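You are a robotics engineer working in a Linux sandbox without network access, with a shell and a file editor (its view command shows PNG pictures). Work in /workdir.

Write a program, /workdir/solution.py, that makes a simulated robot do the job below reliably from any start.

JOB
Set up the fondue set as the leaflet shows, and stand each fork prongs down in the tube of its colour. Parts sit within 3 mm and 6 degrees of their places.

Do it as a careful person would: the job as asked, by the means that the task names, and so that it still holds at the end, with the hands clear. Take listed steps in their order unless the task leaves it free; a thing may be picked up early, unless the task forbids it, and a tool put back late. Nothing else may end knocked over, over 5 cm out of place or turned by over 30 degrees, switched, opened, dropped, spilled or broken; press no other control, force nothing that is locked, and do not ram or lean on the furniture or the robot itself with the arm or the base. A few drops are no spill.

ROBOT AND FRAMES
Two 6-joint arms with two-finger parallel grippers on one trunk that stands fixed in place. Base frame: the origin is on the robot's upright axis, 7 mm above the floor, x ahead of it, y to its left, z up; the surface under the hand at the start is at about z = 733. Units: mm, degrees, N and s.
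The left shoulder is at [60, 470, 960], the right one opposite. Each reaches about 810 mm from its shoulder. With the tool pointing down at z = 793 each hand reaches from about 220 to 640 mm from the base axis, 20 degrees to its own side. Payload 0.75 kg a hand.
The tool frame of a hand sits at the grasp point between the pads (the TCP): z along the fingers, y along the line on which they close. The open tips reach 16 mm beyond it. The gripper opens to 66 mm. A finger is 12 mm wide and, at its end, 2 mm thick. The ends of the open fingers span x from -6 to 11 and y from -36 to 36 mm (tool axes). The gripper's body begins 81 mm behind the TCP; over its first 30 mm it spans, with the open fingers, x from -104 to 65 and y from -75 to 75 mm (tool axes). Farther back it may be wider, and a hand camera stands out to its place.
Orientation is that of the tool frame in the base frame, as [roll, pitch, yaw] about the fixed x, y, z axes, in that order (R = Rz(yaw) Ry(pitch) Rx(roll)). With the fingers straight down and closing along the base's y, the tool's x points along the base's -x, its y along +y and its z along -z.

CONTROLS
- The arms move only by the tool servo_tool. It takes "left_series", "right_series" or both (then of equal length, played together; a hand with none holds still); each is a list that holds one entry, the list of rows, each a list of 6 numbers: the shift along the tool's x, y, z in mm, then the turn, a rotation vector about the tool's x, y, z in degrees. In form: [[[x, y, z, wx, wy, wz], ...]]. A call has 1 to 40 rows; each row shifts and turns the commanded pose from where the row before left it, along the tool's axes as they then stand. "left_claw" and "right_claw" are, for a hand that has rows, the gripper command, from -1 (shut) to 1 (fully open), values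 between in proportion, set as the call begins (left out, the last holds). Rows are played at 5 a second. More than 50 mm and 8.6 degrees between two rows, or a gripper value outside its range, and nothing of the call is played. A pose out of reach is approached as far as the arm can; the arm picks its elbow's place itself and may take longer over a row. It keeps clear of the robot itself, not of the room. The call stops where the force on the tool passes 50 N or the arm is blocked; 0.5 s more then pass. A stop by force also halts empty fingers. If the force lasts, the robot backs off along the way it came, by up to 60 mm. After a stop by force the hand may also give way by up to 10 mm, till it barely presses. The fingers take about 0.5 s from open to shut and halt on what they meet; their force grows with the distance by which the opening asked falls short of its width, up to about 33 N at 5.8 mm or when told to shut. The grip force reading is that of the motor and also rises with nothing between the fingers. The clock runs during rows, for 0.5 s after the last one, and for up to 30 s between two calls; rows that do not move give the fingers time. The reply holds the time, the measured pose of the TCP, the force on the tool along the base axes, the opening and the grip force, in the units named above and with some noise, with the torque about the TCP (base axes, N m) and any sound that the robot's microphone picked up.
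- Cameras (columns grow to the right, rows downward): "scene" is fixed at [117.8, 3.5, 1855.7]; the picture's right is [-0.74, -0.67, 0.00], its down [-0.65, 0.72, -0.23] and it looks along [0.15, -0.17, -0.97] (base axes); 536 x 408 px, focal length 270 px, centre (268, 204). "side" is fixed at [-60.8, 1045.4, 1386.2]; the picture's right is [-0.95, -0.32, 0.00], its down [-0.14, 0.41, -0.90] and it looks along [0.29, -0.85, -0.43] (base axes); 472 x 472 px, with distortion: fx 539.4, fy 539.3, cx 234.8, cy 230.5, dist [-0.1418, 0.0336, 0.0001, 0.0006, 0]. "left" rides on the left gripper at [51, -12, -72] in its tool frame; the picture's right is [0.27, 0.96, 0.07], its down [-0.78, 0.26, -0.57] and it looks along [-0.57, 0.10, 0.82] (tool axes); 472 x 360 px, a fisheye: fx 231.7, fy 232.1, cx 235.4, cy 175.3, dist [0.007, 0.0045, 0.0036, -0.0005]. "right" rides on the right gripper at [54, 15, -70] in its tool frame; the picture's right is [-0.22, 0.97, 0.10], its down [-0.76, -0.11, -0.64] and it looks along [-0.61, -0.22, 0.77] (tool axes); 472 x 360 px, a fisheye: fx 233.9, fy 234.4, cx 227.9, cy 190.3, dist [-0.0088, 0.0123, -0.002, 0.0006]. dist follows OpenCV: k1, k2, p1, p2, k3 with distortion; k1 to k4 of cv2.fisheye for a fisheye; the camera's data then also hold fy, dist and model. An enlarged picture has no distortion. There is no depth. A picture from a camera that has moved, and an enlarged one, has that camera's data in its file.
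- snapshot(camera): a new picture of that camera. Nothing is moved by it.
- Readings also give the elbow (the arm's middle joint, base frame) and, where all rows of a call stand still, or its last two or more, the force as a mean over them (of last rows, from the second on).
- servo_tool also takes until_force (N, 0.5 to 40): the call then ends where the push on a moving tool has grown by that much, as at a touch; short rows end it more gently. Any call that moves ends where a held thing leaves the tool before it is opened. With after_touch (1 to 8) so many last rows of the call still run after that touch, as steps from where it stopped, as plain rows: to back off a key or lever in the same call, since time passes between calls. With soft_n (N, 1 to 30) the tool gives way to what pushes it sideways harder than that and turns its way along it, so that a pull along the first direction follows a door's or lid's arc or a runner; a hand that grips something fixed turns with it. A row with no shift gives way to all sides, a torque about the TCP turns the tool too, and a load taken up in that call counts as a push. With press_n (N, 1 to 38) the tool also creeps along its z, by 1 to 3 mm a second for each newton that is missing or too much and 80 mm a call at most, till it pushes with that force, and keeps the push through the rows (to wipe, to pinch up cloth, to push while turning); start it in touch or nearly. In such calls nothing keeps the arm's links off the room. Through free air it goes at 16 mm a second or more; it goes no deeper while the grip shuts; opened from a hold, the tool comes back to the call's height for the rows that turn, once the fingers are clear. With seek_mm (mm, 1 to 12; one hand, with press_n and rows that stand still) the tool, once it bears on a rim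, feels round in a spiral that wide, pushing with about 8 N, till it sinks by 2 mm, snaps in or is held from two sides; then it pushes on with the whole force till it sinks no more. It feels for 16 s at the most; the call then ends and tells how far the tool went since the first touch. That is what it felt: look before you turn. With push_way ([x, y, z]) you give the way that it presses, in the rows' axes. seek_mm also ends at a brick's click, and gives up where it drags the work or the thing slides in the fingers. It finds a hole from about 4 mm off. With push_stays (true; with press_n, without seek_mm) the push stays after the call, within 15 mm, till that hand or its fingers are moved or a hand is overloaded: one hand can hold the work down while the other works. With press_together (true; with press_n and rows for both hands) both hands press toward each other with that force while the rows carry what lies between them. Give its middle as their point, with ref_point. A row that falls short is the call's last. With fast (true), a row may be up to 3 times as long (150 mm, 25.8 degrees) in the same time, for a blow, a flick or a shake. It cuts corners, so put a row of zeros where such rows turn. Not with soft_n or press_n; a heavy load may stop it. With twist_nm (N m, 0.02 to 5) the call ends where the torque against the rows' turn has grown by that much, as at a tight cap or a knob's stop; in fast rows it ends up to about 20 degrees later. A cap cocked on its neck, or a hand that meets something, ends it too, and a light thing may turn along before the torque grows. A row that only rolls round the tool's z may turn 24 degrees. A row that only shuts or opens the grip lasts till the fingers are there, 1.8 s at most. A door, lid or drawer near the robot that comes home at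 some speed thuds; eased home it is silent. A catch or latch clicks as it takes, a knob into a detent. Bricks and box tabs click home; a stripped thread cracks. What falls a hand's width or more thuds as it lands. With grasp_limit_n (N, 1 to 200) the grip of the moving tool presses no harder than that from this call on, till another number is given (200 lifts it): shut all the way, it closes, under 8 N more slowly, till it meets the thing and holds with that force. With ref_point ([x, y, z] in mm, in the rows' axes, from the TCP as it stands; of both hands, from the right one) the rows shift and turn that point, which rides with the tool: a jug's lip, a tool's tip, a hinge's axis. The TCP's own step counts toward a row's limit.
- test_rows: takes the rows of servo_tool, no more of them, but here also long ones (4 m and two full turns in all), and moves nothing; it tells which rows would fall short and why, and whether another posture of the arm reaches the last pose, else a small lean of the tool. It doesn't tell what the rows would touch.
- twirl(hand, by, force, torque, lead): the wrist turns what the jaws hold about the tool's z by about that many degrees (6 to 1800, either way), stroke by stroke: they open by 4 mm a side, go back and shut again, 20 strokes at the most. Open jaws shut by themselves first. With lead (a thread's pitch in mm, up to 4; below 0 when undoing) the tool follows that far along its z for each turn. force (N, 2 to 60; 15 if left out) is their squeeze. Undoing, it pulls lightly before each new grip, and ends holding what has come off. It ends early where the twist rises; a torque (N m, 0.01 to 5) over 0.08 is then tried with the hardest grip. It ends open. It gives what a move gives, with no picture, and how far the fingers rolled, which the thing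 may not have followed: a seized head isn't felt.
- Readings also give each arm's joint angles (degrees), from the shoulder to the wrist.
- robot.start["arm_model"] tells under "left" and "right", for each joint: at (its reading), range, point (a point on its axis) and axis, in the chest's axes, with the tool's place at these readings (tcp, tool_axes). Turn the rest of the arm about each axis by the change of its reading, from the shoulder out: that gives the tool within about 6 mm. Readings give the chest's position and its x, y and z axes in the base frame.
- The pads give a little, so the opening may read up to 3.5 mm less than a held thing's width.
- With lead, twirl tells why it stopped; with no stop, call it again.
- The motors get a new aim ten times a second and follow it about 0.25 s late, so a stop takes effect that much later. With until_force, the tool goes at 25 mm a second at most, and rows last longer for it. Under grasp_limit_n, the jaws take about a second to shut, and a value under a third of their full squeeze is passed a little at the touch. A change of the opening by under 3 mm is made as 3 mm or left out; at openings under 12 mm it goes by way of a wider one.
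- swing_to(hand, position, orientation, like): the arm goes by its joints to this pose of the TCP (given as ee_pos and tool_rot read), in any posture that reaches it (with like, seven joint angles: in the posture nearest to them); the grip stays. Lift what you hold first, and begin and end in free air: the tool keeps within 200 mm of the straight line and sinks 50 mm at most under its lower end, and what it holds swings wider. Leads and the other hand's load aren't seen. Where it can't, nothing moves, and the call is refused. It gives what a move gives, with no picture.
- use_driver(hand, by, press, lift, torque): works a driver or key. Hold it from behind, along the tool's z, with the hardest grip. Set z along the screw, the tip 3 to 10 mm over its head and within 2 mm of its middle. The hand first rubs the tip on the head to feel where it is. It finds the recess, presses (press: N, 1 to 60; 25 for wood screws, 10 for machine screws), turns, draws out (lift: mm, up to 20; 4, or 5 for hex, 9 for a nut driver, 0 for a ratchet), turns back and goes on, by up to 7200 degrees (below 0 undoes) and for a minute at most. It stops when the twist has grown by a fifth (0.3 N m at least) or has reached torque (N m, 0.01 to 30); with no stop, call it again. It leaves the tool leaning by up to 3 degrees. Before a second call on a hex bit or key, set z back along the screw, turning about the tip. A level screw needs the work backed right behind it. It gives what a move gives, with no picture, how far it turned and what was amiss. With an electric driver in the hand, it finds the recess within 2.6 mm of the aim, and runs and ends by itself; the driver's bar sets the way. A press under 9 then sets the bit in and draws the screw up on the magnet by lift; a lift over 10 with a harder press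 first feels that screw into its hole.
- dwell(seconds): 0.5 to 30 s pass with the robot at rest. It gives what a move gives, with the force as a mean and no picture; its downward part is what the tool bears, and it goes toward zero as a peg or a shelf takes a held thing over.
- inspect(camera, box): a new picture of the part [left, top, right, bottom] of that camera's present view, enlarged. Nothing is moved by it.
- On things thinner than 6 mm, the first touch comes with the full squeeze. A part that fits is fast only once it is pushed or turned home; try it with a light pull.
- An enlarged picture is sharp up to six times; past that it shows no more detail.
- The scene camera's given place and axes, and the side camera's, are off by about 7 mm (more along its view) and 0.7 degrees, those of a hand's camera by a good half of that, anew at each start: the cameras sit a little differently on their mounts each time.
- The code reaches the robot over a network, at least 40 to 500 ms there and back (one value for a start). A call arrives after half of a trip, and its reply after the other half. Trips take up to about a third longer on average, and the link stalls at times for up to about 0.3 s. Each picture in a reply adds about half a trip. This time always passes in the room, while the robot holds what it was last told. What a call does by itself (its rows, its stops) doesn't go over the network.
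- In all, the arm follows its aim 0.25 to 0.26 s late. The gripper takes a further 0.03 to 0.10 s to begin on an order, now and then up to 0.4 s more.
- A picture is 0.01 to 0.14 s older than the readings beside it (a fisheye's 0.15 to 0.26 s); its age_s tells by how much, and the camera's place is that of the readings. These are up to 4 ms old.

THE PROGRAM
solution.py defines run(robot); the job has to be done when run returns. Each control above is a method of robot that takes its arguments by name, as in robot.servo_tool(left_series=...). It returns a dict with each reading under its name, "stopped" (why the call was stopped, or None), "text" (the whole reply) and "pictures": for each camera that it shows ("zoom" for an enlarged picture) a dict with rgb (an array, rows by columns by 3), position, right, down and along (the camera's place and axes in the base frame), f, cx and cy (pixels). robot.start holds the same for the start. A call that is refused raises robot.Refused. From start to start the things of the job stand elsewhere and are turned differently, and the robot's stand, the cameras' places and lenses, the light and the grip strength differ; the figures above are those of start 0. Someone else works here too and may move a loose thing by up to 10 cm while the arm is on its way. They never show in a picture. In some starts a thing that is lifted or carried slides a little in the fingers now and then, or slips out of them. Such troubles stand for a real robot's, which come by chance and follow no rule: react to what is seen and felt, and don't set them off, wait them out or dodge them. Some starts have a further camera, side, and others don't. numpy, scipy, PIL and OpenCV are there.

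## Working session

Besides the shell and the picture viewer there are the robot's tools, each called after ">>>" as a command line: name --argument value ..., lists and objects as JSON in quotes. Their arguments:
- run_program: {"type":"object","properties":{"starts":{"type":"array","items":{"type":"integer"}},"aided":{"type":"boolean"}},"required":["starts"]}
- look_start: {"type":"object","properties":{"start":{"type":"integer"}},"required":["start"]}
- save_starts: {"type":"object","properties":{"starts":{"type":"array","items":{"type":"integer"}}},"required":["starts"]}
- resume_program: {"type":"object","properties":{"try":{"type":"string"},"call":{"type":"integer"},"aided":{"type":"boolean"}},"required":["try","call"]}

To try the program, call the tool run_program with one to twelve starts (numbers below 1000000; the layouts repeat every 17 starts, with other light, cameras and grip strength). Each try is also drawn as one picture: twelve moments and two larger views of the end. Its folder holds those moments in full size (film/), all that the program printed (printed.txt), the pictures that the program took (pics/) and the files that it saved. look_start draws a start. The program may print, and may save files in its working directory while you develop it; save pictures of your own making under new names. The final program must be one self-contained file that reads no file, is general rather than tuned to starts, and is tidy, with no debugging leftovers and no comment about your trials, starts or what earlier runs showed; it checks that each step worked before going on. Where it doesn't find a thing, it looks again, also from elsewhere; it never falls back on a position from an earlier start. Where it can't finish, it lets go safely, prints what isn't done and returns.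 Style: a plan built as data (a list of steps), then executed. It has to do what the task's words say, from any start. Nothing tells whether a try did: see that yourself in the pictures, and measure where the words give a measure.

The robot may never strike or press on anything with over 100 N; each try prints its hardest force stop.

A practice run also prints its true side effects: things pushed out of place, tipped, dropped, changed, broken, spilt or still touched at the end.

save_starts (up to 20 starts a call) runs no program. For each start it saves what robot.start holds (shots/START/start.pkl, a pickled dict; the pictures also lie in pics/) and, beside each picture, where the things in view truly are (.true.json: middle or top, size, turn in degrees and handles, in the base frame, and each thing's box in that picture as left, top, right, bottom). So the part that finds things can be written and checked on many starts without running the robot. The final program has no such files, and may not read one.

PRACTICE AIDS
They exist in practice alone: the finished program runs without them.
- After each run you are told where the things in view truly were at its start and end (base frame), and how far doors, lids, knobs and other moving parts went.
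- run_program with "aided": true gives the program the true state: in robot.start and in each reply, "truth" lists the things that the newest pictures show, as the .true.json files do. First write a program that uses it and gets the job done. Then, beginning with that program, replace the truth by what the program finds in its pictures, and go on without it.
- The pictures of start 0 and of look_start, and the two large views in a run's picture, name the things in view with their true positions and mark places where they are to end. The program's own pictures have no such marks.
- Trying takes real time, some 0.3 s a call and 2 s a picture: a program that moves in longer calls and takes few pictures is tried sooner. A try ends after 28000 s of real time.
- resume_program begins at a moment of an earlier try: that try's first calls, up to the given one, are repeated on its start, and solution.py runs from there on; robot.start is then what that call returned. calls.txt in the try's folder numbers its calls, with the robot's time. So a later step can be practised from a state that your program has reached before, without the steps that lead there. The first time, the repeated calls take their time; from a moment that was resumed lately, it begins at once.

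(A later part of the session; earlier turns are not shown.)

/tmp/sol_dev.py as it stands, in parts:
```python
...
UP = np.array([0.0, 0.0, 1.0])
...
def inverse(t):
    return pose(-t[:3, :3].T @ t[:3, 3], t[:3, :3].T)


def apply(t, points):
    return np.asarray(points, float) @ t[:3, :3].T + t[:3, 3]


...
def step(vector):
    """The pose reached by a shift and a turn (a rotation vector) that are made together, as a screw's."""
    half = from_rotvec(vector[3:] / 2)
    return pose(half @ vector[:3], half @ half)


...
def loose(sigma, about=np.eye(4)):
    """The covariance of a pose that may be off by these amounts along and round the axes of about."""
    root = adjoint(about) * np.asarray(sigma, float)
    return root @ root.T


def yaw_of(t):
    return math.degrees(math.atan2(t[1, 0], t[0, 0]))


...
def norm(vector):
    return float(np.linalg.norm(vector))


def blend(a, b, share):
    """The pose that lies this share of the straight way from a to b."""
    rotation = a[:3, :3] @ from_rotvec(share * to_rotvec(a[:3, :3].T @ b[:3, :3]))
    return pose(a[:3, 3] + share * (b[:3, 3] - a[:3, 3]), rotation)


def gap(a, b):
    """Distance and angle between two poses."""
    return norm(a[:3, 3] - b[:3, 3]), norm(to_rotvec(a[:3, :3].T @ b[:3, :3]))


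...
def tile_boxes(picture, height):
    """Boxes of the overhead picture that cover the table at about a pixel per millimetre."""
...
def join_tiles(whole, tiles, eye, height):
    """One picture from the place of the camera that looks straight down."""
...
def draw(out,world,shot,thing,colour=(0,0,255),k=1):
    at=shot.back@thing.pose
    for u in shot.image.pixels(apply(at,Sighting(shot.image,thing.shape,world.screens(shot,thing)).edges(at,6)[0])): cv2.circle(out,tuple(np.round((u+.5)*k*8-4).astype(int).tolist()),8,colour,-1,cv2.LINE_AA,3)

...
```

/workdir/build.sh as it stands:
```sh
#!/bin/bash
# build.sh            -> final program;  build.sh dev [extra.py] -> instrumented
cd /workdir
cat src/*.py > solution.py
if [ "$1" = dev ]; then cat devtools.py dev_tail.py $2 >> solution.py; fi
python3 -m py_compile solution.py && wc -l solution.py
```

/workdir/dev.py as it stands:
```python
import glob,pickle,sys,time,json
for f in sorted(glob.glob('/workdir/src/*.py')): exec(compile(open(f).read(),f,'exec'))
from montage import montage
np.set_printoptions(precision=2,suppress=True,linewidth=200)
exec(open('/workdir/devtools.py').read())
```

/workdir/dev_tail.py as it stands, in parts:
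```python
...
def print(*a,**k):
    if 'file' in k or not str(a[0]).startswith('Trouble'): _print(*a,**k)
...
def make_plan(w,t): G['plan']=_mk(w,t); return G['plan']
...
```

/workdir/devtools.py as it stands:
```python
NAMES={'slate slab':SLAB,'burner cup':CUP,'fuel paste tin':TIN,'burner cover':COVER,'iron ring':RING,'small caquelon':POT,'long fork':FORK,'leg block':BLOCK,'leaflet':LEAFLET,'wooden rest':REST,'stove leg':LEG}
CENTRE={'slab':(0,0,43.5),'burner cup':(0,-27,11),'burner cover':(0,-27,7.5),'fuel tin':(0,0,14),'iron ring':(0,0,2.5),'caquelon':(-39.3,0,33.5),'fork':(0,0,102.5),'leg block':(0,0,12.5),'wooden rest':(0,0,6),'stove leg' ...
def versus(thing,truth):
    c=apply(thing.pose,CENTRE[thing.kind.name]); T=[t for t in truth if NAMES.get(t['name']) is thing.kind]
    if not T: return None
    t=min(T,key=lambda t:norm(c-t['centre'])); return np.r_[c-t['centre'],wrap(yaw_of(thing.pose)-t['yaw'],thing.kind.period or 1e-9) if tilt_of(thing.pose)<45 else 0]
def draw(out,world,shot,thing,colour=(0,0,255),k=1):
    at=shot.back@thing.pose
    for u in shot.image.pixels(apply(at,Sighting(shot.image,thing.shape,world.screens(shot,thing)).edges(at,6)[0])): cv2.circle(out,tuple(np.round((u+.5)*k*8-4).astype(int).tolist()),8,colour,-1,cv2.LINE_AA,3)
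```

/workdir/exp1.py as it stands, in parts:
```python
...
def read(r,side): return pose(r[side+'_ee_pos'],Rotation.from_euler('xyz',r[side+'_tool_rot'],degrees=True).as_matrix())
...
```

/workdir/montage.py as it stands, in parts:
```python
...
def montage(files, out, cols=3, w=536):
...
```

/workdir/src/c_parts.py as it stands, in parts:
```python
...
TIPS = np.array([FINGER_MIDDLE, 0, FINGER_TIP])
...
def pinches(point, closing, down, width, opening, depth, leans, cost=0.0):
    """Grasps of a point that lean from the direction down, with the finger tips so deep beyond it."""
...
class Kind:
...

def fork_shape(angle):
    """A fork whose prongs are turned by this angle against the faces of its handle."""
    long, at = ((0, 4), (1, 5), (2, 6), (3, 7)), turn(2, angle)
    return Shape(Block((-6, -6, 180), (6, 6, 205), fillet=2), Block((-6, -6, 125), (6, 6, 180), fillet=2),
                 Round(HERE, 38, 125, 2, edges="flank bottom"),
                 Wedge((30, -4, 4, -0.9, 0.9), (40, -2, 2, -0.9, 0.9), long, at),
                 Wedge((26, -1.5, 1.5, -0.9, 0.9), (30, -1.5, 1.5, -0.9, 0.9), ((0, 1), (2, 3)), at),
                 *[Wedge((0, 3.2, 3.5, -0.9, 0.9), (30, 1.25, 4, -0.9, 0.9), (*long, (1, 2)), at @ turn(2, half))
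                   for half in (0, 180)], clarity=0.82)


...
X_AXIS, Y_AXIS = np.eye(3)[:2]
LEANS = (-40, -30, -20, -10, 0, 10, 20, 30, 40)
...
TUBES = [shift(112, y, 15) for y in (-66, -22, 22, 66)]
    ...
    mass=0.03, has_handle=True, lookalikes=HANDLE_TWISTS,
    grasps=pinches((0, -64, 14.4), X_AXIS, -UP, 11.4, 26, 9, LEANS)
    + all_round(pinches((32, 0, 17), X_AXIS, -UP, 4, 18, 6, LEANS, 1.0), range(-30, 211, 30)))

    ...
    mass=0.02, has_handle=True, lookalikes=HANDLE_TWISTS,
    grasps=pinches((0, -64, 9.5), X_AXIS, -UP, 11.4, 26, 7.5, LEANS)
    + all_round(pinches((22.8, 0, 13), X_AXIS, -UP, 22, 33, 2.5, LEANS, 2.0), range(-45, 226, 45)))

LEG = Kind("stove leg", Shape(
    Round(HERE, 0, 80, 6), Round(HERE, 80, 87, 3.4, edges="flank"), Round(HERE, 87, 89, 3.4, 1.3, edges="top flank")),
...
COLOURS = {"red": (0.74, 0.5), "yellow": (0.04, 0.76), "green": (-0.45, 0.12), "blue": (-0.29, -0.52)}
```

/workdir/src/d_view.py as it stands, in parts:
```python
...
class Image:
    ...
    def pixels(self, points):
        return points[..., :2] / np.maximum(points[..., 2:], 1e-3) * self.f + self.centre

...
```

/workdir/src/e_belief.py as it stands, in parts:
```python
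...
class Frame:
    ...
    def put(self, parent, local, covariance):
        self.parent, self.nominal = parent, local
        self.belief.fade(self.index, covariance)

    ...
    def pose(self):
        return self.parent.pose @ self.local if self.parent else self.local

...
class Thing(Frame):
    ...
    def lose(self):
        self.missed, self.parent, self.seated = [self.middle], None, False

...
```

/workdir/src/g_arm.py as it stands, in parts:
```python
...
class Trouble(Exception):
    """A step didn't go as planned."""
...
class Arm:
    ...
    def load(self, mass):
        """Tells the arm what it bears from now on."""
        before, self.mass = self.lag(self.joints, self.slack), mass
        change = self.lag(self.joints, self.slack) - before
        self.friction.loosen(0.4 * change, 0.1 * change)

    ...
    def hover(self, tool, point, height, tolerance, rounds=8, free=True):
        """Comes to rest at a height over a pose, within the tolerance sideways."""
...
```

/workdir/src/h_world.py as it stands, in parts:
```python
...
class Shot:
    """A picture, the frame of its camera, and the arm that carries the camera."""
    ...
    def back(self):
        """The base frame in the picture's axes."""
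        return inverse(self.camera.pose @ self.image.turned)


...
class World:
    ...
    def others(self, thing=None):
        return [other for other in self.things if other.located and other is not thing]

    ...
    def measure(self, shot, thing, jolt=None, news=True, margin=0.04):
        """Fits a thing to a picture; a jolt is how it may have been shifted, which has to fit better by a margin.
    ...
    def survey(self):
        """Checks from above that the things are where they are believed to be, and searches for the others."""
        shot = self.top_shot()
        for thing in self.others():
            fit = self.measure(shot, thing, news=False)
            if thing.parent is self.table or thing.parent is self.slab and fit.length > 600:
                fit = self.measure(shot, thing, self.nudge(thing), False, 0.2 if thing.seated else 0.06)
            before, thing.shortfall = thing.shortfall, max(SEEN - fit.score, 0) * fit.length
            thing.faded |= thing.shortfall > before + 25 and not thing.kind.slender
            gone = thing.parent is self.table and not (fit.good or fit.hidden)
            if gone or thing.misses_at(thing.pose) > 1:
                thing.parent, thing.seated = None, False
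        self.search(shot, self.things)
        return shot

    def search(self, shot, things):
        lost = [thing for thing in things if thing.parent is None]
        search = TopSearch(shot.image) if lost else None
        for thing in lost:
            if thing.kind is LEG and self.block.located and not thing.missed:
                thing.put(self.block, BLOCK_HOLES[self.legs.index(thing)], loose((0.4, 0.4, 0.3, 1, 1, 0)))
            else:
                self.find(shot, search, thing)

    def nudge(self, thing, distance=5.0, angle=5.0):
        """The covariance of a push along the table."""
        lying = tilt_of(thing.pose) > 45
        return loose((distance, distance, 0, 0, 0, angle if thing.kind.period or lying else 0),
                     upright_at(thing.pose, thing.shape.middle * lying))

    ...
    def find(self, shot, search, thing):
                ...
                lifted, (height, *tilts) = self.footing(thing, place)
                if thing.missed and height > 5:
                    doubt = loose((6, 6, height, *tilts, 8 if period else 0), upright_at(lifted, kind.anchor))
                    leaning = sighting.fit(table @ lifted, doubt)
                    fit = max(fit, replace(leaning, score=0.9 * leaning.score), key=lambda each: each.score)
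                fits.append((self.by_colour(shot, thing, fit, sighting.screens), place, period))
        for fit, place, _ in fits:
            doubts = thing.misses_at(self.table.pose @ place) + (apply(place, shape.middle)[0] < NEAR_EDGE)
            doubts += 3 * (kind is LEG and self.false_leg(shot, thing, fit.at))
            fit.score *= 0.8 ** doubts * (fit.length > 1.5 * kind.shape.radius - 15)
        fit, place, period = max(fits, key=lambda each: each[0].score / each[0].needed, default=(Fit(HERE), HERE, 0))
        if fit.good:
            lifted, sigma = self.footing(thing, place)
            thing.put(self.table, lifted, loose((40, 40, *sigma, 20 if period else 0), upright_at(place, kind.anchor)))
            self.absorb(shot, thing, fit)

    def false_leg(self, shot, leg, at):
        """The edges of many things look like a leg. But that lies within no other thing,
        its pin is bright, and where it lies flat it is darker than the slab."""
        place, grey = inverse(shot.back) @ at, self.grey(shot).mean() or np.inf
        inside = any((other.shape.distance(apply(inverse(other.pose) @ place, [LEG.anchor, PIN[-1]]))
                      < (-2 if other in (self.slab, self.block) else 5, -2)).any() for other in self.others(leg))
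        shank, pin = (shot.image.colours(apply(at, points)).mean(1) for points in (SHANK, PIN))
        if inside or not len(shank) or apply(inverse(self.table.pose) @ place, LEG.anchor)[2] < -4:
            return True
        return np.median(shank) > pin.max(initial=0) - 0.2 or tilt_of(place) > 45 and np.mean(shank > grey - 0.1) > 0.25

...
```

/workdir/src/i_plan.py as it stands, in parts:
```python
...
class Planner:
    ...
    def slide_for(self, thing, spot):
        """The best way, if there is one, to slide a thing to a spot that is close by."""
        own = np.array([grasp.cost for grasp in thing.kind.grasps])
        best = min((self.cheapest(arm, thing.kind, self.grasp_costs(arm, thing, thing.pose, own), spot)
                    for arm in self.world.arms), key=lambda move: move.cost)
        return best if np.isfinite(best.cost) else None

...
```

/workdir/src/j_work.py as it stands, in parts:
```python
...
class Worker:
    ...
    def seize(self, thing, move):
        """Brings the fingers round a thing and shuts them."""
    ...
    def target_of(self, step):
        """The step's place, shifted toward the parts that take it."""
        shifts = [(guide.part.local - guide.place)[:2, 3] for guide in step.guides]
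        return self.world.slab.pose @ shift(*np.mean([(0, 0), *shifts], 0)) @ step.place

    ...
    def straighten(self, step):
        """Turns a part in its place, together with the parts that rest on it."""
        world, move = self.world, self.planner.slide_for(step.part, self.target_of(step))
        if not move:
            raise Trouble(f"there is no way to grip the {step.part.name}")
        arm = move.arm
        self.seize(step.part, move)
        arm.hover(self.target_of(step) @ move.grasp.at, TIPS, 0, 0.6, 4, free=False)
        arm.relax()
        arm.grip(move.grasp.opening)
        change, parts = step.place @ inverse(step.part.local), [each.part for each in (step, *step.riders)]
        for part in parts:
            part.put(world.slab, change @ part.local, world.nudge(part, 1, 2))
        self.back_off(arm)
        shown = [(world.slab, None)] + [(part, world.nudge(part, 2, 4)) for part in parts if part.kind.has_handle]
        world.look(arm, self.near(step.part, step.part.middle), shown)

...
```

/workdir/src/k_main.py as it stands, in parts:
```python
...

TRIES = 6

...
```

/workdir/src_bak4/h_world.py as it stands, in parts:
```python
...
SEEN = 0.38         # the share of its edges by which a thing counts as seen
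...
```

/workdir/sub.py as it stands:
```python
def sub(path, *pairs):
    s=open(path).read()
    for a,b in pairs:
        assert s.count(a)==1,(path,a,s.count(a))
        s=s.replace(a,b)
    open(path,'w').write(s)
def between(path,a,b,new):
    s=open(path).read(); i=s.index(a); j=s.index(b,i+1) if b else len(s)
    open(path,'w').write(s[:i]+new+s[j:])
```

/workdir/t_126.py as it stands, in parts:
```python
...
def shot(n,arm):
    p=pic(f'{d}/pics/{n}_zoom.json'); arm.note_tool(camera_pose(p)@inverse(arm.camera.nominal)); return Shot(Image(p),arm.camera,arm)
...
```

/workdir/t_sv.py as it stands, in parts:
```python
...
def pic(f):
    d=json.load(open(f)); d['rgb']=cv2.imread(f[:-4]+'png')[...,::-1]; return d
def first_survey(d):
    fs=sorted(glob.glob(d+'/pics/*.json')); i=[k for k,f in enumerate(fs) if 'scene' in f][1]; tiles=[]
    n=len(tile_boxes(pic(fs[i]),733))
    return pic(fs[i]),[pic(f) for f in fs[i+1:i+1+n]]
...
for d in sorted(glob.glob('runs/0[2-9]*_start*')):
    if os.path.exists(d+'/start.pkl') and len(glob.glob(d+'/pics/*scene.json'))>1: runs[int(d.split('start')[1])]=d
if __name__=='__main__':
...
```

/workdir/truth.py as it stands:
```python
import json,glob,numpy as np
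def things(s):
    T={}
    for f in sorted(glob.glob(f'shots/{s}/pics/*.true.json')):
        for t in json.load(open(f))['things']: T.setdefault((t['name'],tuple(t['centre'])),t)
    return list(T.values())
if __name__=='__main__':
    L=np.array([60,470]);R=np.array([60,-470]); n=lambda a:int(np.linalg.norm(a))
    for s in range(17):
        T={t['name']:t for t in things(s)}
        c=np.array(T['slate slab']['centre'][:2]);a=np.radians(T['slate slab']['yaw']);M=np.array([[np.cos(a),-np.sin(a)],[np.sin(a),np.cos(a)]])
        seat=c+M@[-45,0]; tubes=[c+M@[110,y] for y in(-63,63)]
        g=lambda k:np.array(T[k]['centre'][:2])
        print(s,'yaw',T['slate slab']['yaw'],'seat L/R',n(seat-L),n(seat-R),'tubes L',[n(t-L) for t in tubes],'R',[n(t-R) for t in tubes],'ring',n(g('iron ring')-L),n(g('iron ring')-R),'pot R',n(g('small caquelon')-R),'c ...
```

```bash
cd /workdir && cp -r src src_bak19 && python3 - <<'E'
from sub import sub
sub('src/j_work.py',
("for guide in step.guides]\n        return self.world.slab.pose","for guide in step.guides if guide.part]\n        return self.world.slab.pose"),
("""        world, move = self.world, self.planner.slide_for(step.part, self.target_of(step))
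        if not move:
            raise Trouble(f"there is no way to grip the {step.part.name}")
        arm = move.arm
        self.seize(step.part, move)
        arm.hover(self.target_of(step) @ move.grasp.at, TIPS, 0, 0.6, 4, free=False)
""","""        world, move = self.world, self.planner.slide_for(step.part, self.target_of(step))
        if not move:
            raise Trouble(f"there is no way to grip the {step.part.name}")
        arm, strokes = move.arm, 1 + gap(step.part.pose, move.spot)[1] // 20
        self.seize(step.part, move)
        for share in np.arange(1, strokes + 1) / strokes:
            arm.hover(blend(step.part.pose, self.target_of(step), share) @ move.grasp.at, TIPS, 0, 0.6, 4, free=False)
"""))
sub('src/h_world.py',
("""            before, thing.shortfall = thing.shortfall, max(SEEN - fit.score, 0) * fit.length
            thing.faded |= thing.shortfall > before + 25 and not thing.kind.slender
""",""),
("""        self.search(shot, self.things)
        return shot
""","""        self.search(shot, self.things)
        for thing in self.others():
            if thing.seated and not thing.kind.slender:
                self.watch(shot, thing)
        return shot

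    def watch(self, shot, thing):
        \"\"\"Notes if a part that is in its place has faded from view. One with a handle may show again turned.\"\"\"
        fit = self.measure(shot, thing, news=False)
        before, thing.shortfall = thing.shortfall, max(SEEN - fit.score, 0) * fit.length
        thing.faded |= thing.shortfall > before + 25
        if thing.kind.has_handle and thing.shortfall > before + 10:
            self.measure(shot, thing, self.nudge(thing, 2, 40), False, 0.1)
"""),
("""            doubts += 3 * (kind is LEG and self.false_leg(shot, thing, fit.at))
""","""            doubts += 3 * (self.false_leg if kind is LEG else self.false_handle)(shot, thing, fit.at)
"""),
("""    def false_leg(self""","""    def false_handle(self, shot, thing, at):
        \"\"\"The cup and the cover look much alike, but one handle can't be that of both.\"\"\"
        twin = {self.cup: self.cover, self.cover: self.cup}.get(thing)
        if not (twin and twin.located):
            return False
        ends = [shot.image.pixels(apply(place, HANDLE_END)) for place in (at, shot.back @ twin.pose)]
        return norm(ends[0] - ends[1]) < 12

    def false_leg(self"""))
sub('src/c_parts.py',
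("""    grasps=pinches((0, -64, 14.4), X_AXIS, -UP, 11.4, 26, 9, LEANS)
""","""    grasps=handle_pinches(14.4, 9)
"""),
("""    grasps=pinches((0, -64, 9.5), X_AXIS, -UP, 11.4, 26, 7.5, LEANS)
""","""    grasps=handle_pinches(9.5, 7.5)
"""),
("""def fork_shape(angle):""","""def handle_pinches(z, depth):
    return [grasp for y, cost in ((-64, 0.0), (-79, 4.0))
            for grasp in pinches((0, y, z), X_AXIS, -UP, 11.4, 26, depth, LEANS, cost)]


def fork_shape(angle):"""),
("""LEG = Kind("stove leg\"""","""HANDLE_END = (0, -82, 17)       # of the cup or the cover

LEG = Kind("stove leg\""""))
sub('src/k_main.py',("TRIES = 6","TRIES = 8"))
E
cat src/g_arm.py
```

```text
# ---------------------------------------------------------------------------
# The arms: kinematics, the shape of a hand, and moves that allow for soft joints
# ---------------------------------------------------------------------------

UPPER_ARM, UPPER_BEND, FOREARM, WRIST = 305.8, 11.27, 300.0, 199.7
JOINT_AXES = (2, 1, 1, 2, 1, 2)
JOINT_LIMITS = np.array([[-130, -65, 28, -160, 12, -166], [130, 67, 160, 160, 118, 166]])
JOINT_COMFORT = np.array([[-70, -35, 55, -70, 35, -115], [70, 52, 135, 70, 95, 115]])
TOLERANCES = np.array([0.5, 0.5, 0.8, 0.45, 0.45, 0.45])    # of a fine move, along and round the base axes

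# By how many degrees the joints trail their commands.
DROOP = np.array([0, -0.11, 0, 0, 0, 0])
FRICTION = np.array([0.2, 0.54, 0.22, 0.1, 0.15, 0.15])
SAG = np.array([0, 0.145, 0.073, 0.55, 0.3, 0])             # for each N m of the arm's own weight
COMPLIANCE = np.array([0.7, 0.68, 0.5, 2.0, 0.6, 9.2])      # for each N m of a load


def chain(q):
    """The frames of the six joints and of the tool, from the shoulder."""
    links = (turn(2, q[0]), turn(1, q[1] + UPPER_BEND), shift(z=UPPER_ARM) @ turn(1, q[2] - UPPER_BEND),
             shift(z=FOREARM) @ turn(2, q[3]), turn(1, q[4]), turn(2, q[5]), shift(z=WRIST))
    return np.array(list(itertools.accumulate(links, np.matmul)))


def solve(tools):
    """Joint angles for tool poses given from the shoulder; out of reach, the elbow is straight."""
    wrist = tools[..., :3, 3] - WRIST * tools[..., :3, 2]
    heading, out = np.arctan2(wrist[..., 1], wrist[..., 0]), np.hypot(wrist[..., 0], wrist[..., 1])
    cosine = np.clip(((wrist ** 2).sum(-1) - UPPER_ARM ** 2 - FOREARM ** 2) / (2 * UPPER_ARM * FOREARM), -1, 1)
    elbow = np.arccos(cosine)
    lean = np.arctan2(out, wrist[..., 2]) - np.arctan2(FOREARM * np.sin(elbow), UPPER_ARM + FOREARM * cosine)
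    ahead = np.stack([np.cos(heading), np.sin(heading), 0 * heading], -1)
    c, s = np.cos(lean + elbow)[..., None], np.sin(lean + elbow)[..., None]
    m = np.stack([c * ahead - s * UP, np.cross(UP, ahead), s * ahead + c * UP], -2) @ tools[..., :3, :3]
    q = [heading, lean, elbow, np.arctan2(m[..., 1, 2], m[..., 0, 2]), np.arccos(np.clip(m[..., 2, 2], -1, 1)),
         np.arctan2(m[..., 2, 1], -m[..., 2, 0])]
    return np.degrees(np.stack(q, -1)) + [0, -UPPER_BEND, UPPER_BEND, 0, 0, 0]


def strain(q, slack=0.0):
    """Zero in easy postures, 4 for each joint at its limit, and infinite beyond that and the slack."""
    over = np.maximum((q[..., None, :] - JOINT_COMFORT) / (JOINT_LIMITS - JOINT_COMFORT), 0).max(-2)
    allowed = ((q >= JOINT_LIMITS[0] - slack) & (q <= JOINT_LIMITS[1] + slack)).all(-1)
    return np.where(allowed, 4 * (over ** 2).sum(-1), np.inf)


def burden(q, mass):
    """Zero until the arm stretches so far that its shoulder has hardly the strength to lift it and its load."""
    upper, fore, roll, pitch = np.radians([q[..., 1] + UPPER_BEND, q[..., 1] + q[..., 2], q[..., 3], q[..., 4]])
    elbow = UPPER_ARM * np.sin(upper)
    wrist = elbow + FOREARM * np.sin(fore)
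    outward = np.sin(fore) * np.cos(pitch) + np.cos(fore) * np.sin(pitch) * np.cos(roll)
    torque = 0.00981 * (0.96 * elbow + 1.56 * wrist + 90 * outward + mass * (wrist + WRIST * outward + 30))
    return 1.6 * np.maximum(torque - 10.7, 0) ** 4


def torques(frames, point, mass, joints=6):
    """The torques with which the first joints bear a mass at a point."""
    levers = (np.cross(point - frames[:6, :3, 3], UP) * frames[range(6), :3, JOINT_AXES]).sum(1)
    return 0.00981 * mass * levers * (np.arange(6) < joints)


HAND_BODY = (Wedge((-76, -22, 35, -75, 75), (-101, -22, 35, -75, 75)),
             Wedge((-101, -36, 30, -30, 30), (-150, -32, 30, -30, 30)),
             Wedge((-81, -110, -36, -28, 28), (-140, -110, -36, -28, 28)),
             Wedge((-62, 35, 68, -30, 30), (-105, 35, 72, -30, 30)))
ARM_RADIUS = 45.0
HAND = Shape(*HAND_BODY, Round(HERE, -WRIST - 30, -150, ARM_RADIUS))
LINK = Shape(Round(HERE, -FOREARM - 40, 0, ARM_RADIUS))
MOUNT = Shape(Block((-300, -640, 700), (180, 640, 831)), *[Round(shift(60, y), 831, 1000, 80) for y in (-470, 470)])


def finger_wedges(opening, tip, root, edges=()):
    """The two fingers between a section at their tip and one further back."""
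    return [Wedge(*[(z, x0, x1, sign * (opening / 2 + y0), sign * (opening / 2 + y1))
                    for z, x0, x1, y0, y1 in (tip, root)], edges) for sign in (-1, 1)]


def seen_fingers(opening):
    """The fingers' ends as the camera on the same hand sees their edges."""
    return Shape(*finger_wedges(opening, (14.94, -1.24, 8.81, -0.16, 1.48), (-30, -18, 17.5, 4.54, 21.6),
                                ((0, 4), (1, 5), (2, 6), (0, 1))))


@functools.lru_cache(None)
def whole_fingers(opening):
    middle = (-30, -18, 21, 3.5, 21.6)
    return Shape(*finger_wedges(opening, (FINGER_TIP, -2.7, 8.7, 0, 1.8), middle),
                 *finger_wedges(opening, middle, (-76, -25, 30, 4, 25)))


@functools.lru_cache(None)
def hand_points(opening):
    """Points on a hand, each with the room that it should be given."""
    solids = whole_fingers(opening).solids
    points = np.vstack([solid.surface(7 if solid in solids[:2] else 17) for solid in solids + HAND_BODY])
    return points, np.clip(0.15 * (FINGER_TIP - 8 - points[:, 2]), 0, 6)


class Trouble(Exception):
    """A step didn't go as planned."""


class NoWay(Trouble):
    """An arm can't get somewhere, and hasn't moved."""


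class Friction:
    """For each joint, a filter of the middle and the half width of its lag, beyond what the model gives."""

    def __init__(self):
        self.mean, self.covariance = np.zeros((6, 2)), np.tile(np.diag([0.15, 0.1]) ** 2, (6, 1, 1))

    @property
    def plausible(self):
        """Whether the lag is no more than friction and load can explain."""
        return np.abs(self.mean).sum(1).max() < 1.5

    def loosen(self, middle, width):
        self.covariance[:, 0, 0] += np.square(middle)
        self.covariance[:, 1, 1] += np.square(width)

    def lag(self, slack):
        return self.mean[:, 0] + slack * self.mean[:, 1]

    def spill(self, slack):
        return self.covariance[:, 0] + slack[:, None] * self.covariance[:, 1]

    def variance(self, slack):
        return (self.spill(slack) * np.c_[np.ones(6), slack]).sum(1)

    def learn(self, slack, miss, noise):
        spill = self.spill(slack)
        gain = spill * ((np.abs(slack) > 0.9) / (self.variance(slack) + noise ** 2))[:, None]
        self.mean += gain * miss[:, None]
        self.covariance -= gain[:, :, None] * spill[:, None]


class Arm:
    """One arm. As a frame, it is the tool's pose by the joint readings and their believed offsets."""

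    def __init__(self, robot, belief, side):
        self.robot, self.belief, self.side = robot, belief, side
        self.sign = 1 if side == "left" else -1
        self.shoulder = shift(60, 470 * self.sign, 960)
        self.base = Frame(belief, None, self.shoulder, loose((8, 8, 2.5, 0.15, 0.15, 0.15)))
        self.offsets = belief.allot(6)
        belief.fade(self.offsets, np.diag([1.2, 0.5, 0.5, 3, 3, 3.5]) ** 2)
        self.wobble = loose((0.25, 0.25, 0.25, 0.08, 0.08, 0.08))
        self.hand = Frame(belief, self, HERE, self.wobble)
        self.joints, self.opening, self.claw, self.held, self.mass = np.zeros(6), WIDEST, WIDEST, None, 0.0
        self.note(robot.start)
        self.lens = robot.start["pictures"][side]
        mount = inverse(self.shoulder @ chain(self.joints)[-1]) @ camera_pose(self.lens)
        self.camera = Frame(belief, self.hand, mount, loose((3, 3, 5, 0.5, 0.5, 0.5)))
        self.command, self.slack, self.friction = self.joints.copy(), np.zeros(6), Friction()
        self.parked, self.settled = False, True
        self.haste = 1.0            # the share of its full speed at which it travels
        self.source = None          # the frame in which, and the pose at which, it took up what it holds
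        self.ceiling = -np.inf      # the height from which the hand came straight down to where it is

    def note(self, reply):
        """Takes the readings out of a reply."""
        rotation = Rotation.from_euler("xyz", reply[self.side + "_tool_rot"], degrees=True).as_matrix()
        self.note_tool(pose(reply[self.side + "_ee_pos"], rotation))
        self.opening = reply[self.side + "_opening"]

    def note_tool(self, tool):
        joints = solve(inverse(self.shoulder) @ tool)
        self.belief.fade(self.hand.index, self.wobble, math.exp(-norm(joints - self.joints) / 20))
        self.joints = joints

    def frames(self):
        return self.base.pose @ chain(self.joints + self.belief.mean[self.offsets])

    @property
    def pose(self):
        return self.frames()[-1]

    @property
    def empty(self):
        """Whether the fingers have shut on nothing."""
        return self.opening < 1.2

    @property
    def pace(self):
        """The millimetres that it travels in a row."""
        return 36 * self.haste / (1 + 0.3 * bool(self.held) + 5 * self.mass)

    def slopes(self):
        slopes = self.base.slopes()
        slopes[:, self.offsets] = np.transpose([adjoint(f)[:, 3 + k] for f, k in zip(self.frames(), JOINT_AXES)])
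        return slopes

    def joints_for(self, tools):
        """The readings at which the hand truly has these poses."""
        return solve(inverse(self.base.pose) @ tools @ inverse(self.hand.local)) - self.belief.mean[self.offsets]

    def allows(self, path):
        """Which postures are about within the joints' limits, or at least no farther beyond them than it is now."""
        low, high = np.minimum(JOINT_LIMITS[0] - 6, self.joints - 2), np.maximum(JOINT_LIMITS[1] + 6, self.joints + 2)
        return ((path >= low) & (path <= high)).all(-1)

    def tool_at(self, joints):
        return self.base.pose @ chain(joints + self.belief.mean[self.offsets])[-1] @ self.hand.local

    def links_at(self, tools):
        """Points along the middle of the forearm and the wrist, for these poses of the hand."""
        heading, lean = np.radians(self.joints_for(tools)[..., :2] + [0, UPPER_BEND]).T
        elbows = self.shoulder[:3, 3] + UPPER_ARM * np.c_[np.sin(lean) * np.cos(heading),
                                                          np.sin(lean) * np.sin(heading), np.cos(lean)]
        wrists = tools[:, :3, 3] - WRIST * tools[:, :3, 2]
        return np.concatenate([np.linspace(elbows, wrists, 10, axis=1), (wrists + 35 * tools[:, :3, 2])[:, None]], 1)

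    def body(self):
        """The fingers, the hand and the forearm, as shapes with their poses."""
        return [(whole_fingers(round(self.opening)), self.hand.pose), (HAND, self.hand.pose), (LINK, self.frames()[3])]

    def claim(self):
        """The room that the other arm leaves to this one: with a load, it may still go up or down."""
        heights = (-90, -45, 0, 45) if self.held else (0,)
        return [(shape, shift(z=z) @ place) for shape, place in self.body() for z in heights]

    def fisheye(self, points):
        """The pixels of the hand's camera at which points of the base frame show."""
        seen = apply(inverse(self.camera.pose), points)
        angle = np.arctan2(np.hypot(seen[:, 0], seen[:, 1]), seen[:, 2])
        return unit(seen[:, :2]) * angle[:, None] * self.lens["f"] + [self.lens["cx"], self.lens["cy"]]

    def faces(self, points):
        """Which points, given in the tool's frame, lie in the field of the hand's camera."""
        pixels, size = self.fisheye(apply(self.hand.pose, points)), self.lens["rgb"].shape[1::-1]
        return ((pixels > 50) & (pixels < np.subtract(size, 50))).all(1)

    def lag(self, q, slack):
        """How far the command stands ahead of joints that are pushed forward (slack 1), back (-1) or not at all."""
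        frames = chain(q)
        elbow, wrist, tool = frames[2, :3, 3], frames[4, :3, 3], frames[-1]
        own = (torques(frames, elbow / 2, 0.8, 2) + torques(frames, (elbow + wrist) / 2, 1.1, 3)
               + torques(frames, wrist + 90 * tool[:3, 2], 1.0))
        load = torques(frames, apply(tool @ self.held.local, self.held.shape.middle), self.mass) if self.held else 0
        friction = FRICTION + 0.07 * abs(own) + 0.3 * COMPLIANCE * abs(load)
        return DROOP + SAG * own + COMPLIANCE * load + slack * friction + self.friction.lag(slack)

    def load(self, mass):
        """Tells the arm what it bears from now on."""
        before, self.mass = self.lag(self.joints, self.slack), mass
        change = self.lag(self.joints, self.slack) - before
        self.friction.loosen(0.4 * change, 0.1 * change)

    def swing(self, tool):
        """Goes by the joints to a pose as the readings give it."""
        q = solve(inverse(self.shoulder) @ tool)
        like = np.insert(q * [-self.sign, 1, 1, -self.sign, 1, -self.sign], 2, 0)
        angles = Rotation.from_matrix(tool[:3, :3]).as_euler("xyz", degrees=True)
        reply = self.robot.swing_to(hand=self.side, position=tool[:3, 3].tolist(), orientation=angles.tolist(),
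                                    like=like.tolist())
        self.command, self.slack, self.friction, self.settled = q, np.sign(q - self.joints), Friction(), False
        self.note(reply)
        if reply["stopped"]:
            self.command = self.joints
            raise Trouble(f"the {self.side} arm was stopped ({reply['stopped']})")

    def regain(self):
        """Swings to where it is, which makes the command known again after a move that was cut short."""
        self.friction = Friction()
        self.command = self.joints + self.lag(self.joints, np.zeros(6))
        with contextlib.suppress(Trouble, self.robot.Refused):
            self.swing(self.shoulder @ chain(self.command)[-1])
        self.slack = np.zeros(6)

    def play(self, commands, **options):
        """Sends joint commands as rows; a long step between two of them is split."""
        tools = [chain(self.command)[-1]]
        for before, after in zip([self.command, *commands], commands):
            distance, angle = gap(tools[-1], chain(after)[-1])
            count = int(max(distance / 45, angle / 7.5)) + 1
            tools += [chain(q)[-1] for q in np.linspace(before, after, count + 1)[1:]]
        moves = [inverse(a) @ b for a, b in zip(tools, tools[1:])]
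        rows = [np.r_[move[:3, 3], to_rotvec(move)].tolist() for move in moves]
        options[self.side + "_claw"], self.settled = 2 * self.claw / WIDEST - 1, False
        for first in range(0, len(rows), 40):
            reply = self.robot.servo_tool(**{self.side + "_series": [rows[first:first + 40]]}, **options)
            self.note(reply)
            if reply["stopped"] or "out of reach" in reply["text"]:
                self.haste = 0.7
                self.regain()
                raise Trouble(f"the {self.side} arm was stopped ({reply['stopped'] or 'out of reach'})")
        self.command = commands[-1]
        if self.held and self.empty:
            raise Trouble(f"the {self.held.name} has left the {self.side} hand")

    def follow(self, path, free=True):
        """Moves through joint readings, one for each row. In free air this teaches the friction
        of all joints; near a touch, only that of a shoulder that lifts."""
        slacks = np.clip(np.diff([self.joints, *path], axis=0) / 0.02, -1, 1)
        commands = [q + self.lag(q, slack) for q, slack in zip(path, slacks)]
        if np.abs(slacks[0] - self.slack)[:3].max() > 0.6:
            commands.insert(0, self.joints + self.lag(self.joints, 0.8 * slacks[0]))
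        far = 1 - math.exp(-norm(path[-1] - self.joints) / 30)
        self.friction.loosen(0.04 + 0.1 * far, 0.01 + 0.03 * far)
        self.parked = False
        self.play(commands)
        self.slack = slacks[-1]
        telling = self.slack if free else np.minimum(self.slack, 0) * [0, 1, 0, 0, 0, 0]
        self.friction.learn(telling, self.command - self.joints - self.lag(self.joints, self.slack), 0.12 + 0.15 * far)

    def straight(self, tool, pace=12.0, by_way_of=()):
        """Moves the hand in straight lines to a pose, by about so many millimetres a row."""
        corners, tools = [self.hand.pose, *by_way_of, tool], []
        for start, end in zip(corners, corners[1:]):
            distance, angle = gap(start, end)
            tools += [blend(start, end, share) for share in eased(int(max(distance / pace, angle / 3)) + 1)]
        path = self.joints_for(np.array(tools))
        if not self.allows(path).all():
            raise NoWay(f"the {self.side} arm can't go straight there")
        self.follow(path)

    def creep(self, tool, point, prices, free):
        """A short move that brings a point of the hand to its place. The three large joints never stop
        just where they should, so each one moves only if that is worth its price."""
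        wanted, spot = self.joints_for(tool) - self.joints, apply(self.hand.pose, point)
        effects = np.transpose([np.r_[np.radians(np.cross(f[:3, k], spot - f[:3, 3])), f[:3, k]]
                                for f, k in zip(self.frames(), JOINT_AXES)]) / TOLERANCES[:, None]
        options, lifting = [], 25 * (self.mass * burden(self.joints, self.mass) > 1.3)
        for moving in itertools.product((False, True), repeat=3):
            used, change = np.array([*moving, True, True, True]), np.zeros(6)
            change[used] = np.linalg.lstsq(effects[:, used], effects @ wanted, rcond=None)[0]
            price = np.dot(moving, prices) + lifting * (change[1] < 0)
            options.append((norm(effects @ (change - wanted)) ** 2 + price, moving, change))
        change = min(options, key=lambda option: option[:2])[2]
        self.follow(self.joints + eased(int(gap(self.hand.pose, tool)[0] / 3) + 1)[:, None] * change, free)

    def offset(self, tool, point):
        """How far a point of the hand is from where it would be at this pose."""
        return apply(self.hand.pose, point) - apply(tool, point)

    def hover(self, tool, point, height, tolerance, rounds=8, free=True):
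        """Comes to rest at a height over a pose, within the tolerance sideways."""
        for prices in np.outer(1.3 ** np.arange(rounds), (1.8, 1.0, 3.0)):
            off = self.offset(tool, point)
            way = off[2] - height
            if norm(off[:2]) < tolerance and abs(way) < 1.5 and gap(self.hand.pose, tool)[1] < 0.6 + 0.6 * tolerance:
                break
            short = way if abs(way) < 1.2 else 0.15 * way * (way > 10)
            self.creep(shift(z=height + short) @ tool, point, prices, free)

    def ease(self, tool, point, tolerance):
        """Slides a load along what it rests on: the aim leads by more and more until friction gives way."""
        aim = self.hand.pose
        for _ in range(6):
            off = self.offset(tool, point)[:2]
            if norm(off) < tolerance or norm(self.offset(aim, point)) > 5:
                break
            aim = shift(*-0.75 * off) @ aim
            self.creep(aim, point, (0, 1000, 1000), False)

    def sink(self, tool, point, floor=0.0):
        """Goes down to a height over a pose, or until it bears lightly on something; returns the height."""
        height, stalls, stride = self.offset(tool, point)[2], 0, 4.5
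        while height > floor + 0.9 and stalls < 2:
            aim = max(height - stride, floor) - 2.5 * stalls
            self.creep(shift(z=aim) @ tool, point, (9, 0, 18), False)
            before, height = height, self.offset(tool, point)[2]
            if before - height < 0.3 * (before - aim):
                stalls += 1
            else:
                stalls, stride = 0, min(stride + 1.5, 10)
        if stalls:
            self.relax()
        return height

    def relax(self):
        """Stops pushing."""
        self.follow([self.joints], free=False)

    def grip(self, opening, rows=3, **options):
        self.claw = float(np.clip(opening, 0, WIDEST))
        self.play([self.command] * rows, **options)


def eased(count):
    """Shares of a way, one for each row, that begin and end gently."""
    if count < 3:
        return np.arange(1, count + 1) / count
    speeds = np.minimum(np.minimum(np.arange(count + 2), np.arange(count + 2)[::-1]) + 0.6, 2.6)
    return np.cumsum(speeds) / speeds.sum()
```

```bash
cd /workdir && ./build.sh && cat > t_w.py <<'E'
import sys
argv=sys.argv; __name__='x'
exec(open('t_sv.py').read())
ims=[]
def setup(d):
    global w,fs,plan
    fs=sorted(glob.glob(d+'/pics/*.json'),key=lambda f:int(os.path.basename(f).split('_')[0]))
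    class R: start=pickle.load(open(d+'/start.pkl','rb'))
    w=World(R)
    for a in w.arms: a.parked=True
    survey(12); plan=make_plan(w,dict(zip(COLOURS,TUBES)))
def shot_of(n):
    i=[k for k,f in enumerate(fs) if 'scene' in f and int(os.path.basename(f).split('_')[0])<=n][-1]; whole=pic(fs[i]); m=len(tile_boxes(whole,733))
    return Shot(join_tiles(whole,[pic(f) for f in fs[i+1:i+1+m]],w.overhead.pose,733),w.overhead)
def survey(n,show=False):
    s=shot_of(n); w.top_shot=lambda:s; t0=time.time(); w.survey()
    print(n,[(t.name[-5:],round(t.shortfall)) for t in w.things if t.seated and t.shortfall>0],[t.name for t in w.things if t.seated and t.faded],[(t.name[-5:],apply(inverse(w.slab.pose),t.pose[:3,3]).round(),round(yaw_of(inverse(w.slab.pose)@t.pose))) for t in (w.cup,w.cover) if t.located],'t%.0f'%(time.time()-t0))
    if show:
        out=np.ascontiguousarray((255*(s.image.rgb[...,::-1]/255.)**.7).astype('u1'))
        for th in (w.cup,w.cover):
            if th.located: draw(out,w,s,th,(0,0,255))
        p=s.image.pixels(apply(s.back@w.slab.pose,np.array([[-50,-40,30.]])))[0].astype(int); ims.append(out[p[1]-150:p[1]+150,p[0]-150:p[0]+150])
def seat(st): th=st.part=next(p for p in st.parts if not p.seated); th.seated=True; th.faded=False; th.put(w.slab,st.place,loose((.5,.5,.2,.3,.3,1)))
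setup('runs/072_start167')
for s_ in plan[:6]: seat(s_)
survey(749); seat(plan[6]); survey(821,1); survey(835)
setup('runs/072_start171')
for s_ in plan[:6]: seat(s_)
w.ring.lose(); w.cover.lose(); survey(639,1)
setup('runs/072_start157')
for s_ in plan[:6]: seat(s_)
w.ring.lose(); w.cup.lose(); survey(528,1)
montage(ims,'m.png',3,420)
E
python3 t_w.py
```

```text
2654 solution.py
12 [] [] [('r cup', array([ -1., 180.,  -0.]), -92), ('cover', array([ 240., -150.,    1.]), 174)] t19
749 [('cover', 106)] ['burner cover'] [('r cup', array([-45.,  -0.,  17.]), -15), ('cover', array([-45.,  -5.,  39.]), 37)] t5
821 [(' ring', 313), ('cover', 167)] ['iron ring', 'burner cover'] [('r cup', array([-45.,   0.,  17.]), -15), ('cover', array([-44.,   0.,  39.]), 16)] t3
835 [(' ring', 312)] ['iron ring', 'burner cover'] [('r cup', array([-45.,   0.,  17.]), -15), ('cover', array([-44.,   0.,  39.]), 16)] t3
12 [] [] [('r cup', array([  39., -210.,   -1.]), -162), ('cover', array([ -88., -181.,   -1.]), -67)] t19
639 [] [] [('r cup', array([-45.,  -0.,  17.]), -15), ('cover', array([-46.,  -0.,  38.]), 15)] t10
12 [] [] [('r cup', array([  85., -177.,    0.]), -98), ('cover', array([-135., -230.,   -0.]), 98)] t18
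528 [('e leg', 4), ('e leg', 2)] [] [('r cup', array([-48., -30.,  88.]), -15), ('cover', array([-45.,   0.,  39.]), 15)] t11
```

```bash
cd /workdir && for s in 167 171 157; do ls runs/072_start$s/pics | grep scene.json | sort -n | cut -d_ -f1 | tr '\n' ' '; echo; grep " survey" runs/072_start$s/log.txt | awk '{print $2}' | tr '\n' ' '; echo; done
```

```text
000 004 069 104 133 205 267 365 424 484 540 621 635 649 663 719 793 866 880 
#12 #62 #92 #118 #183 #241 #333 #389 #447 #501 #579 #593 #607 #621 #676 #749 #821 #835 
000 004 069 101 173 245 285 367 428 500 571 647 672 723 758 778 802 823 848 924 943 1000 1028 1164 
#15 #68 #96 #161 #227 #265 #343 #401 #471 #540 #614 #639 #689 #724 #744 #768 #789 #814 #889 #908 #964 #992 #1126 
000 004 070 141 206 221 280 342 399 453 524 546 568 
#12 #63 #125 #184 #198 #253 #312 #366 #418 #486 #507 #528 
```

```bash
cd /workdir && sed -i 's/survey(749)/survey(793)/; s/survey(821,1)/survey(866,1)/; s/survey(835)/survey(880)/; s/survey(639,1)/survey(672,1)/; s/survey(528,1)/survey(568,1)/' t_w.py && python3 t_w.py
```

```text
12 [] [] [('r cup', array([ -1., 180.,  -0.]), -92), ('cover', array([ 240., -150.,    1.]), 174)] t18
793 [] [] [('r cup', array([-45.,   0.,  17.]), -15), ('cover', array([-45.,   0.,  39.]), 15)] t5
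866 [('cover', 43)] ['burner cover'] [('r cup', array([-45.,   0.,  17.]), -15), ('cover', array([-44.,  -2.,  39.]), -1)] t5
880 [] ['burner cover'] [('r cup', array([-45.,   0.,  17.]), -15), ('cover', array([-44.,  -2.,  39.]), -1)] t5
12 [] [] [('r cup', array([  39., -210.,   -1.]), -162), ('cover', array([ -88., -181.,   -1.]), -67)] t20
672 [] [] [('r cup', array([-45.,   0.,  17.]), -26), ('cover', array([  -7., -108.,   12.]), 97)] t11
12 [] [] [('r cup', array([  85., -177.,    0.]), -98), ('cover', array([-135., -230.,   -0.]), 98)] t18
568 [('e leg', 6), ('e leg', 5)] [] [('cover', array([-45.,   0.,  39.]), 15)] t12
```

View /workdir/m.png

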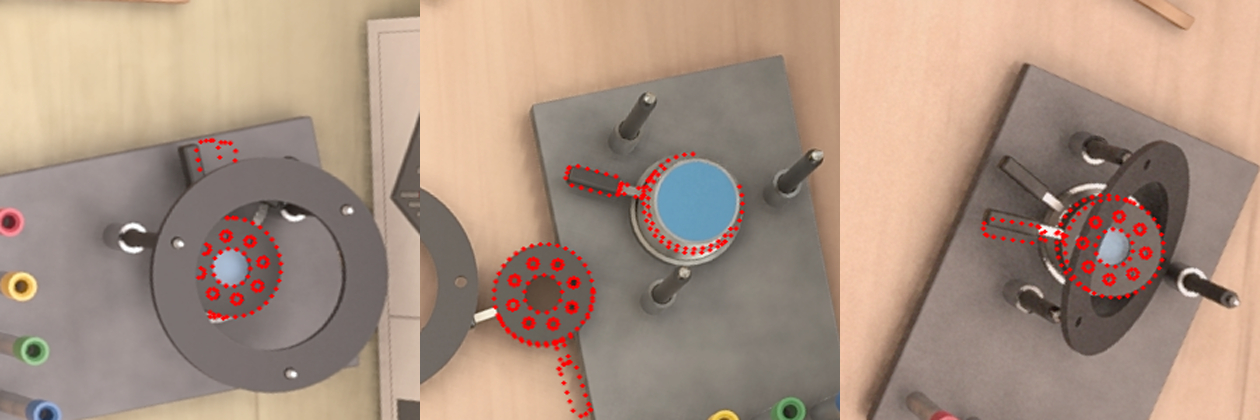

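```bash
cd /workdir && ./build.sh && python3 lint.py; awk 'length>120' solution.py; cp solution.py solution_v073.py; head -30 solution.py; cat chk.py
```

```text
2654 solution.py
unused def run 2641
unused arg outline eye
undefined {'trouble'}
"""Sets up the fondue set as its leaflet shows and stands the forks in their tubes.

Every part is a small solid model. The edges of these models are fitted to the pictures, and one
filter keeps the poses of the parts together with the errors of the cameras and of the arms.
"""

import contextlib
import functools
import itertools
import math
from dataclasses import dataclass, field, replace

import cv2
import numpy as np
from scipy.spatial.transform import Rotation

# ---------------------------------------------------------------------------
# Poses: 4 x 4 matrices, millimetres and degrees
# ---------------------------------------------------------------------------

UP = np.array([0.0, 0.0, 1.0])


def pose(position=(0, 0, 0), rotation=None):
    result = np.eye(4)
    result[:3, 3] = position
    if rotation is not None:
        result[:3, :3] = rotation
    return result

import sys,numpy as np
# per line: start, slab x y yaw, cup x y yaw, tin x y, cover x y yaw, ring x y yaw, pot x y yaw
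w=lambda a,p=360:(a+p/2)%p-p/2
for l in sys.stdin:
    v=[float(x) for x in l.split()]; s,(x,y,a)=v[0],v[1:4]; c,n=np.cos(np.radians(a)),np.sin(np.radians(a))
    def e(px,py,t): dx,dy=px-x,py-y; return np.hypot(c*dx+n*dy-t[0],-n*dx+c*dy-t[1])
    print('%d cup %.1f/%+.0f tin %.1f cover %.1f/%+.0f ring %.1f/%+.0f pot %.1f/%+.0f'%(s,e(*v[4:6],(-52,-26)),w(v[6]-a+15),e(*v[7:9],(-45,0)),e(*v[9:11],(-38,-26)),w(v[11]-a-15),e(*v[12:14],(-45,0)),w(v[14]-a,120),e(*v[15:17],(-84.3,0)),w(v[17]-a)))
```

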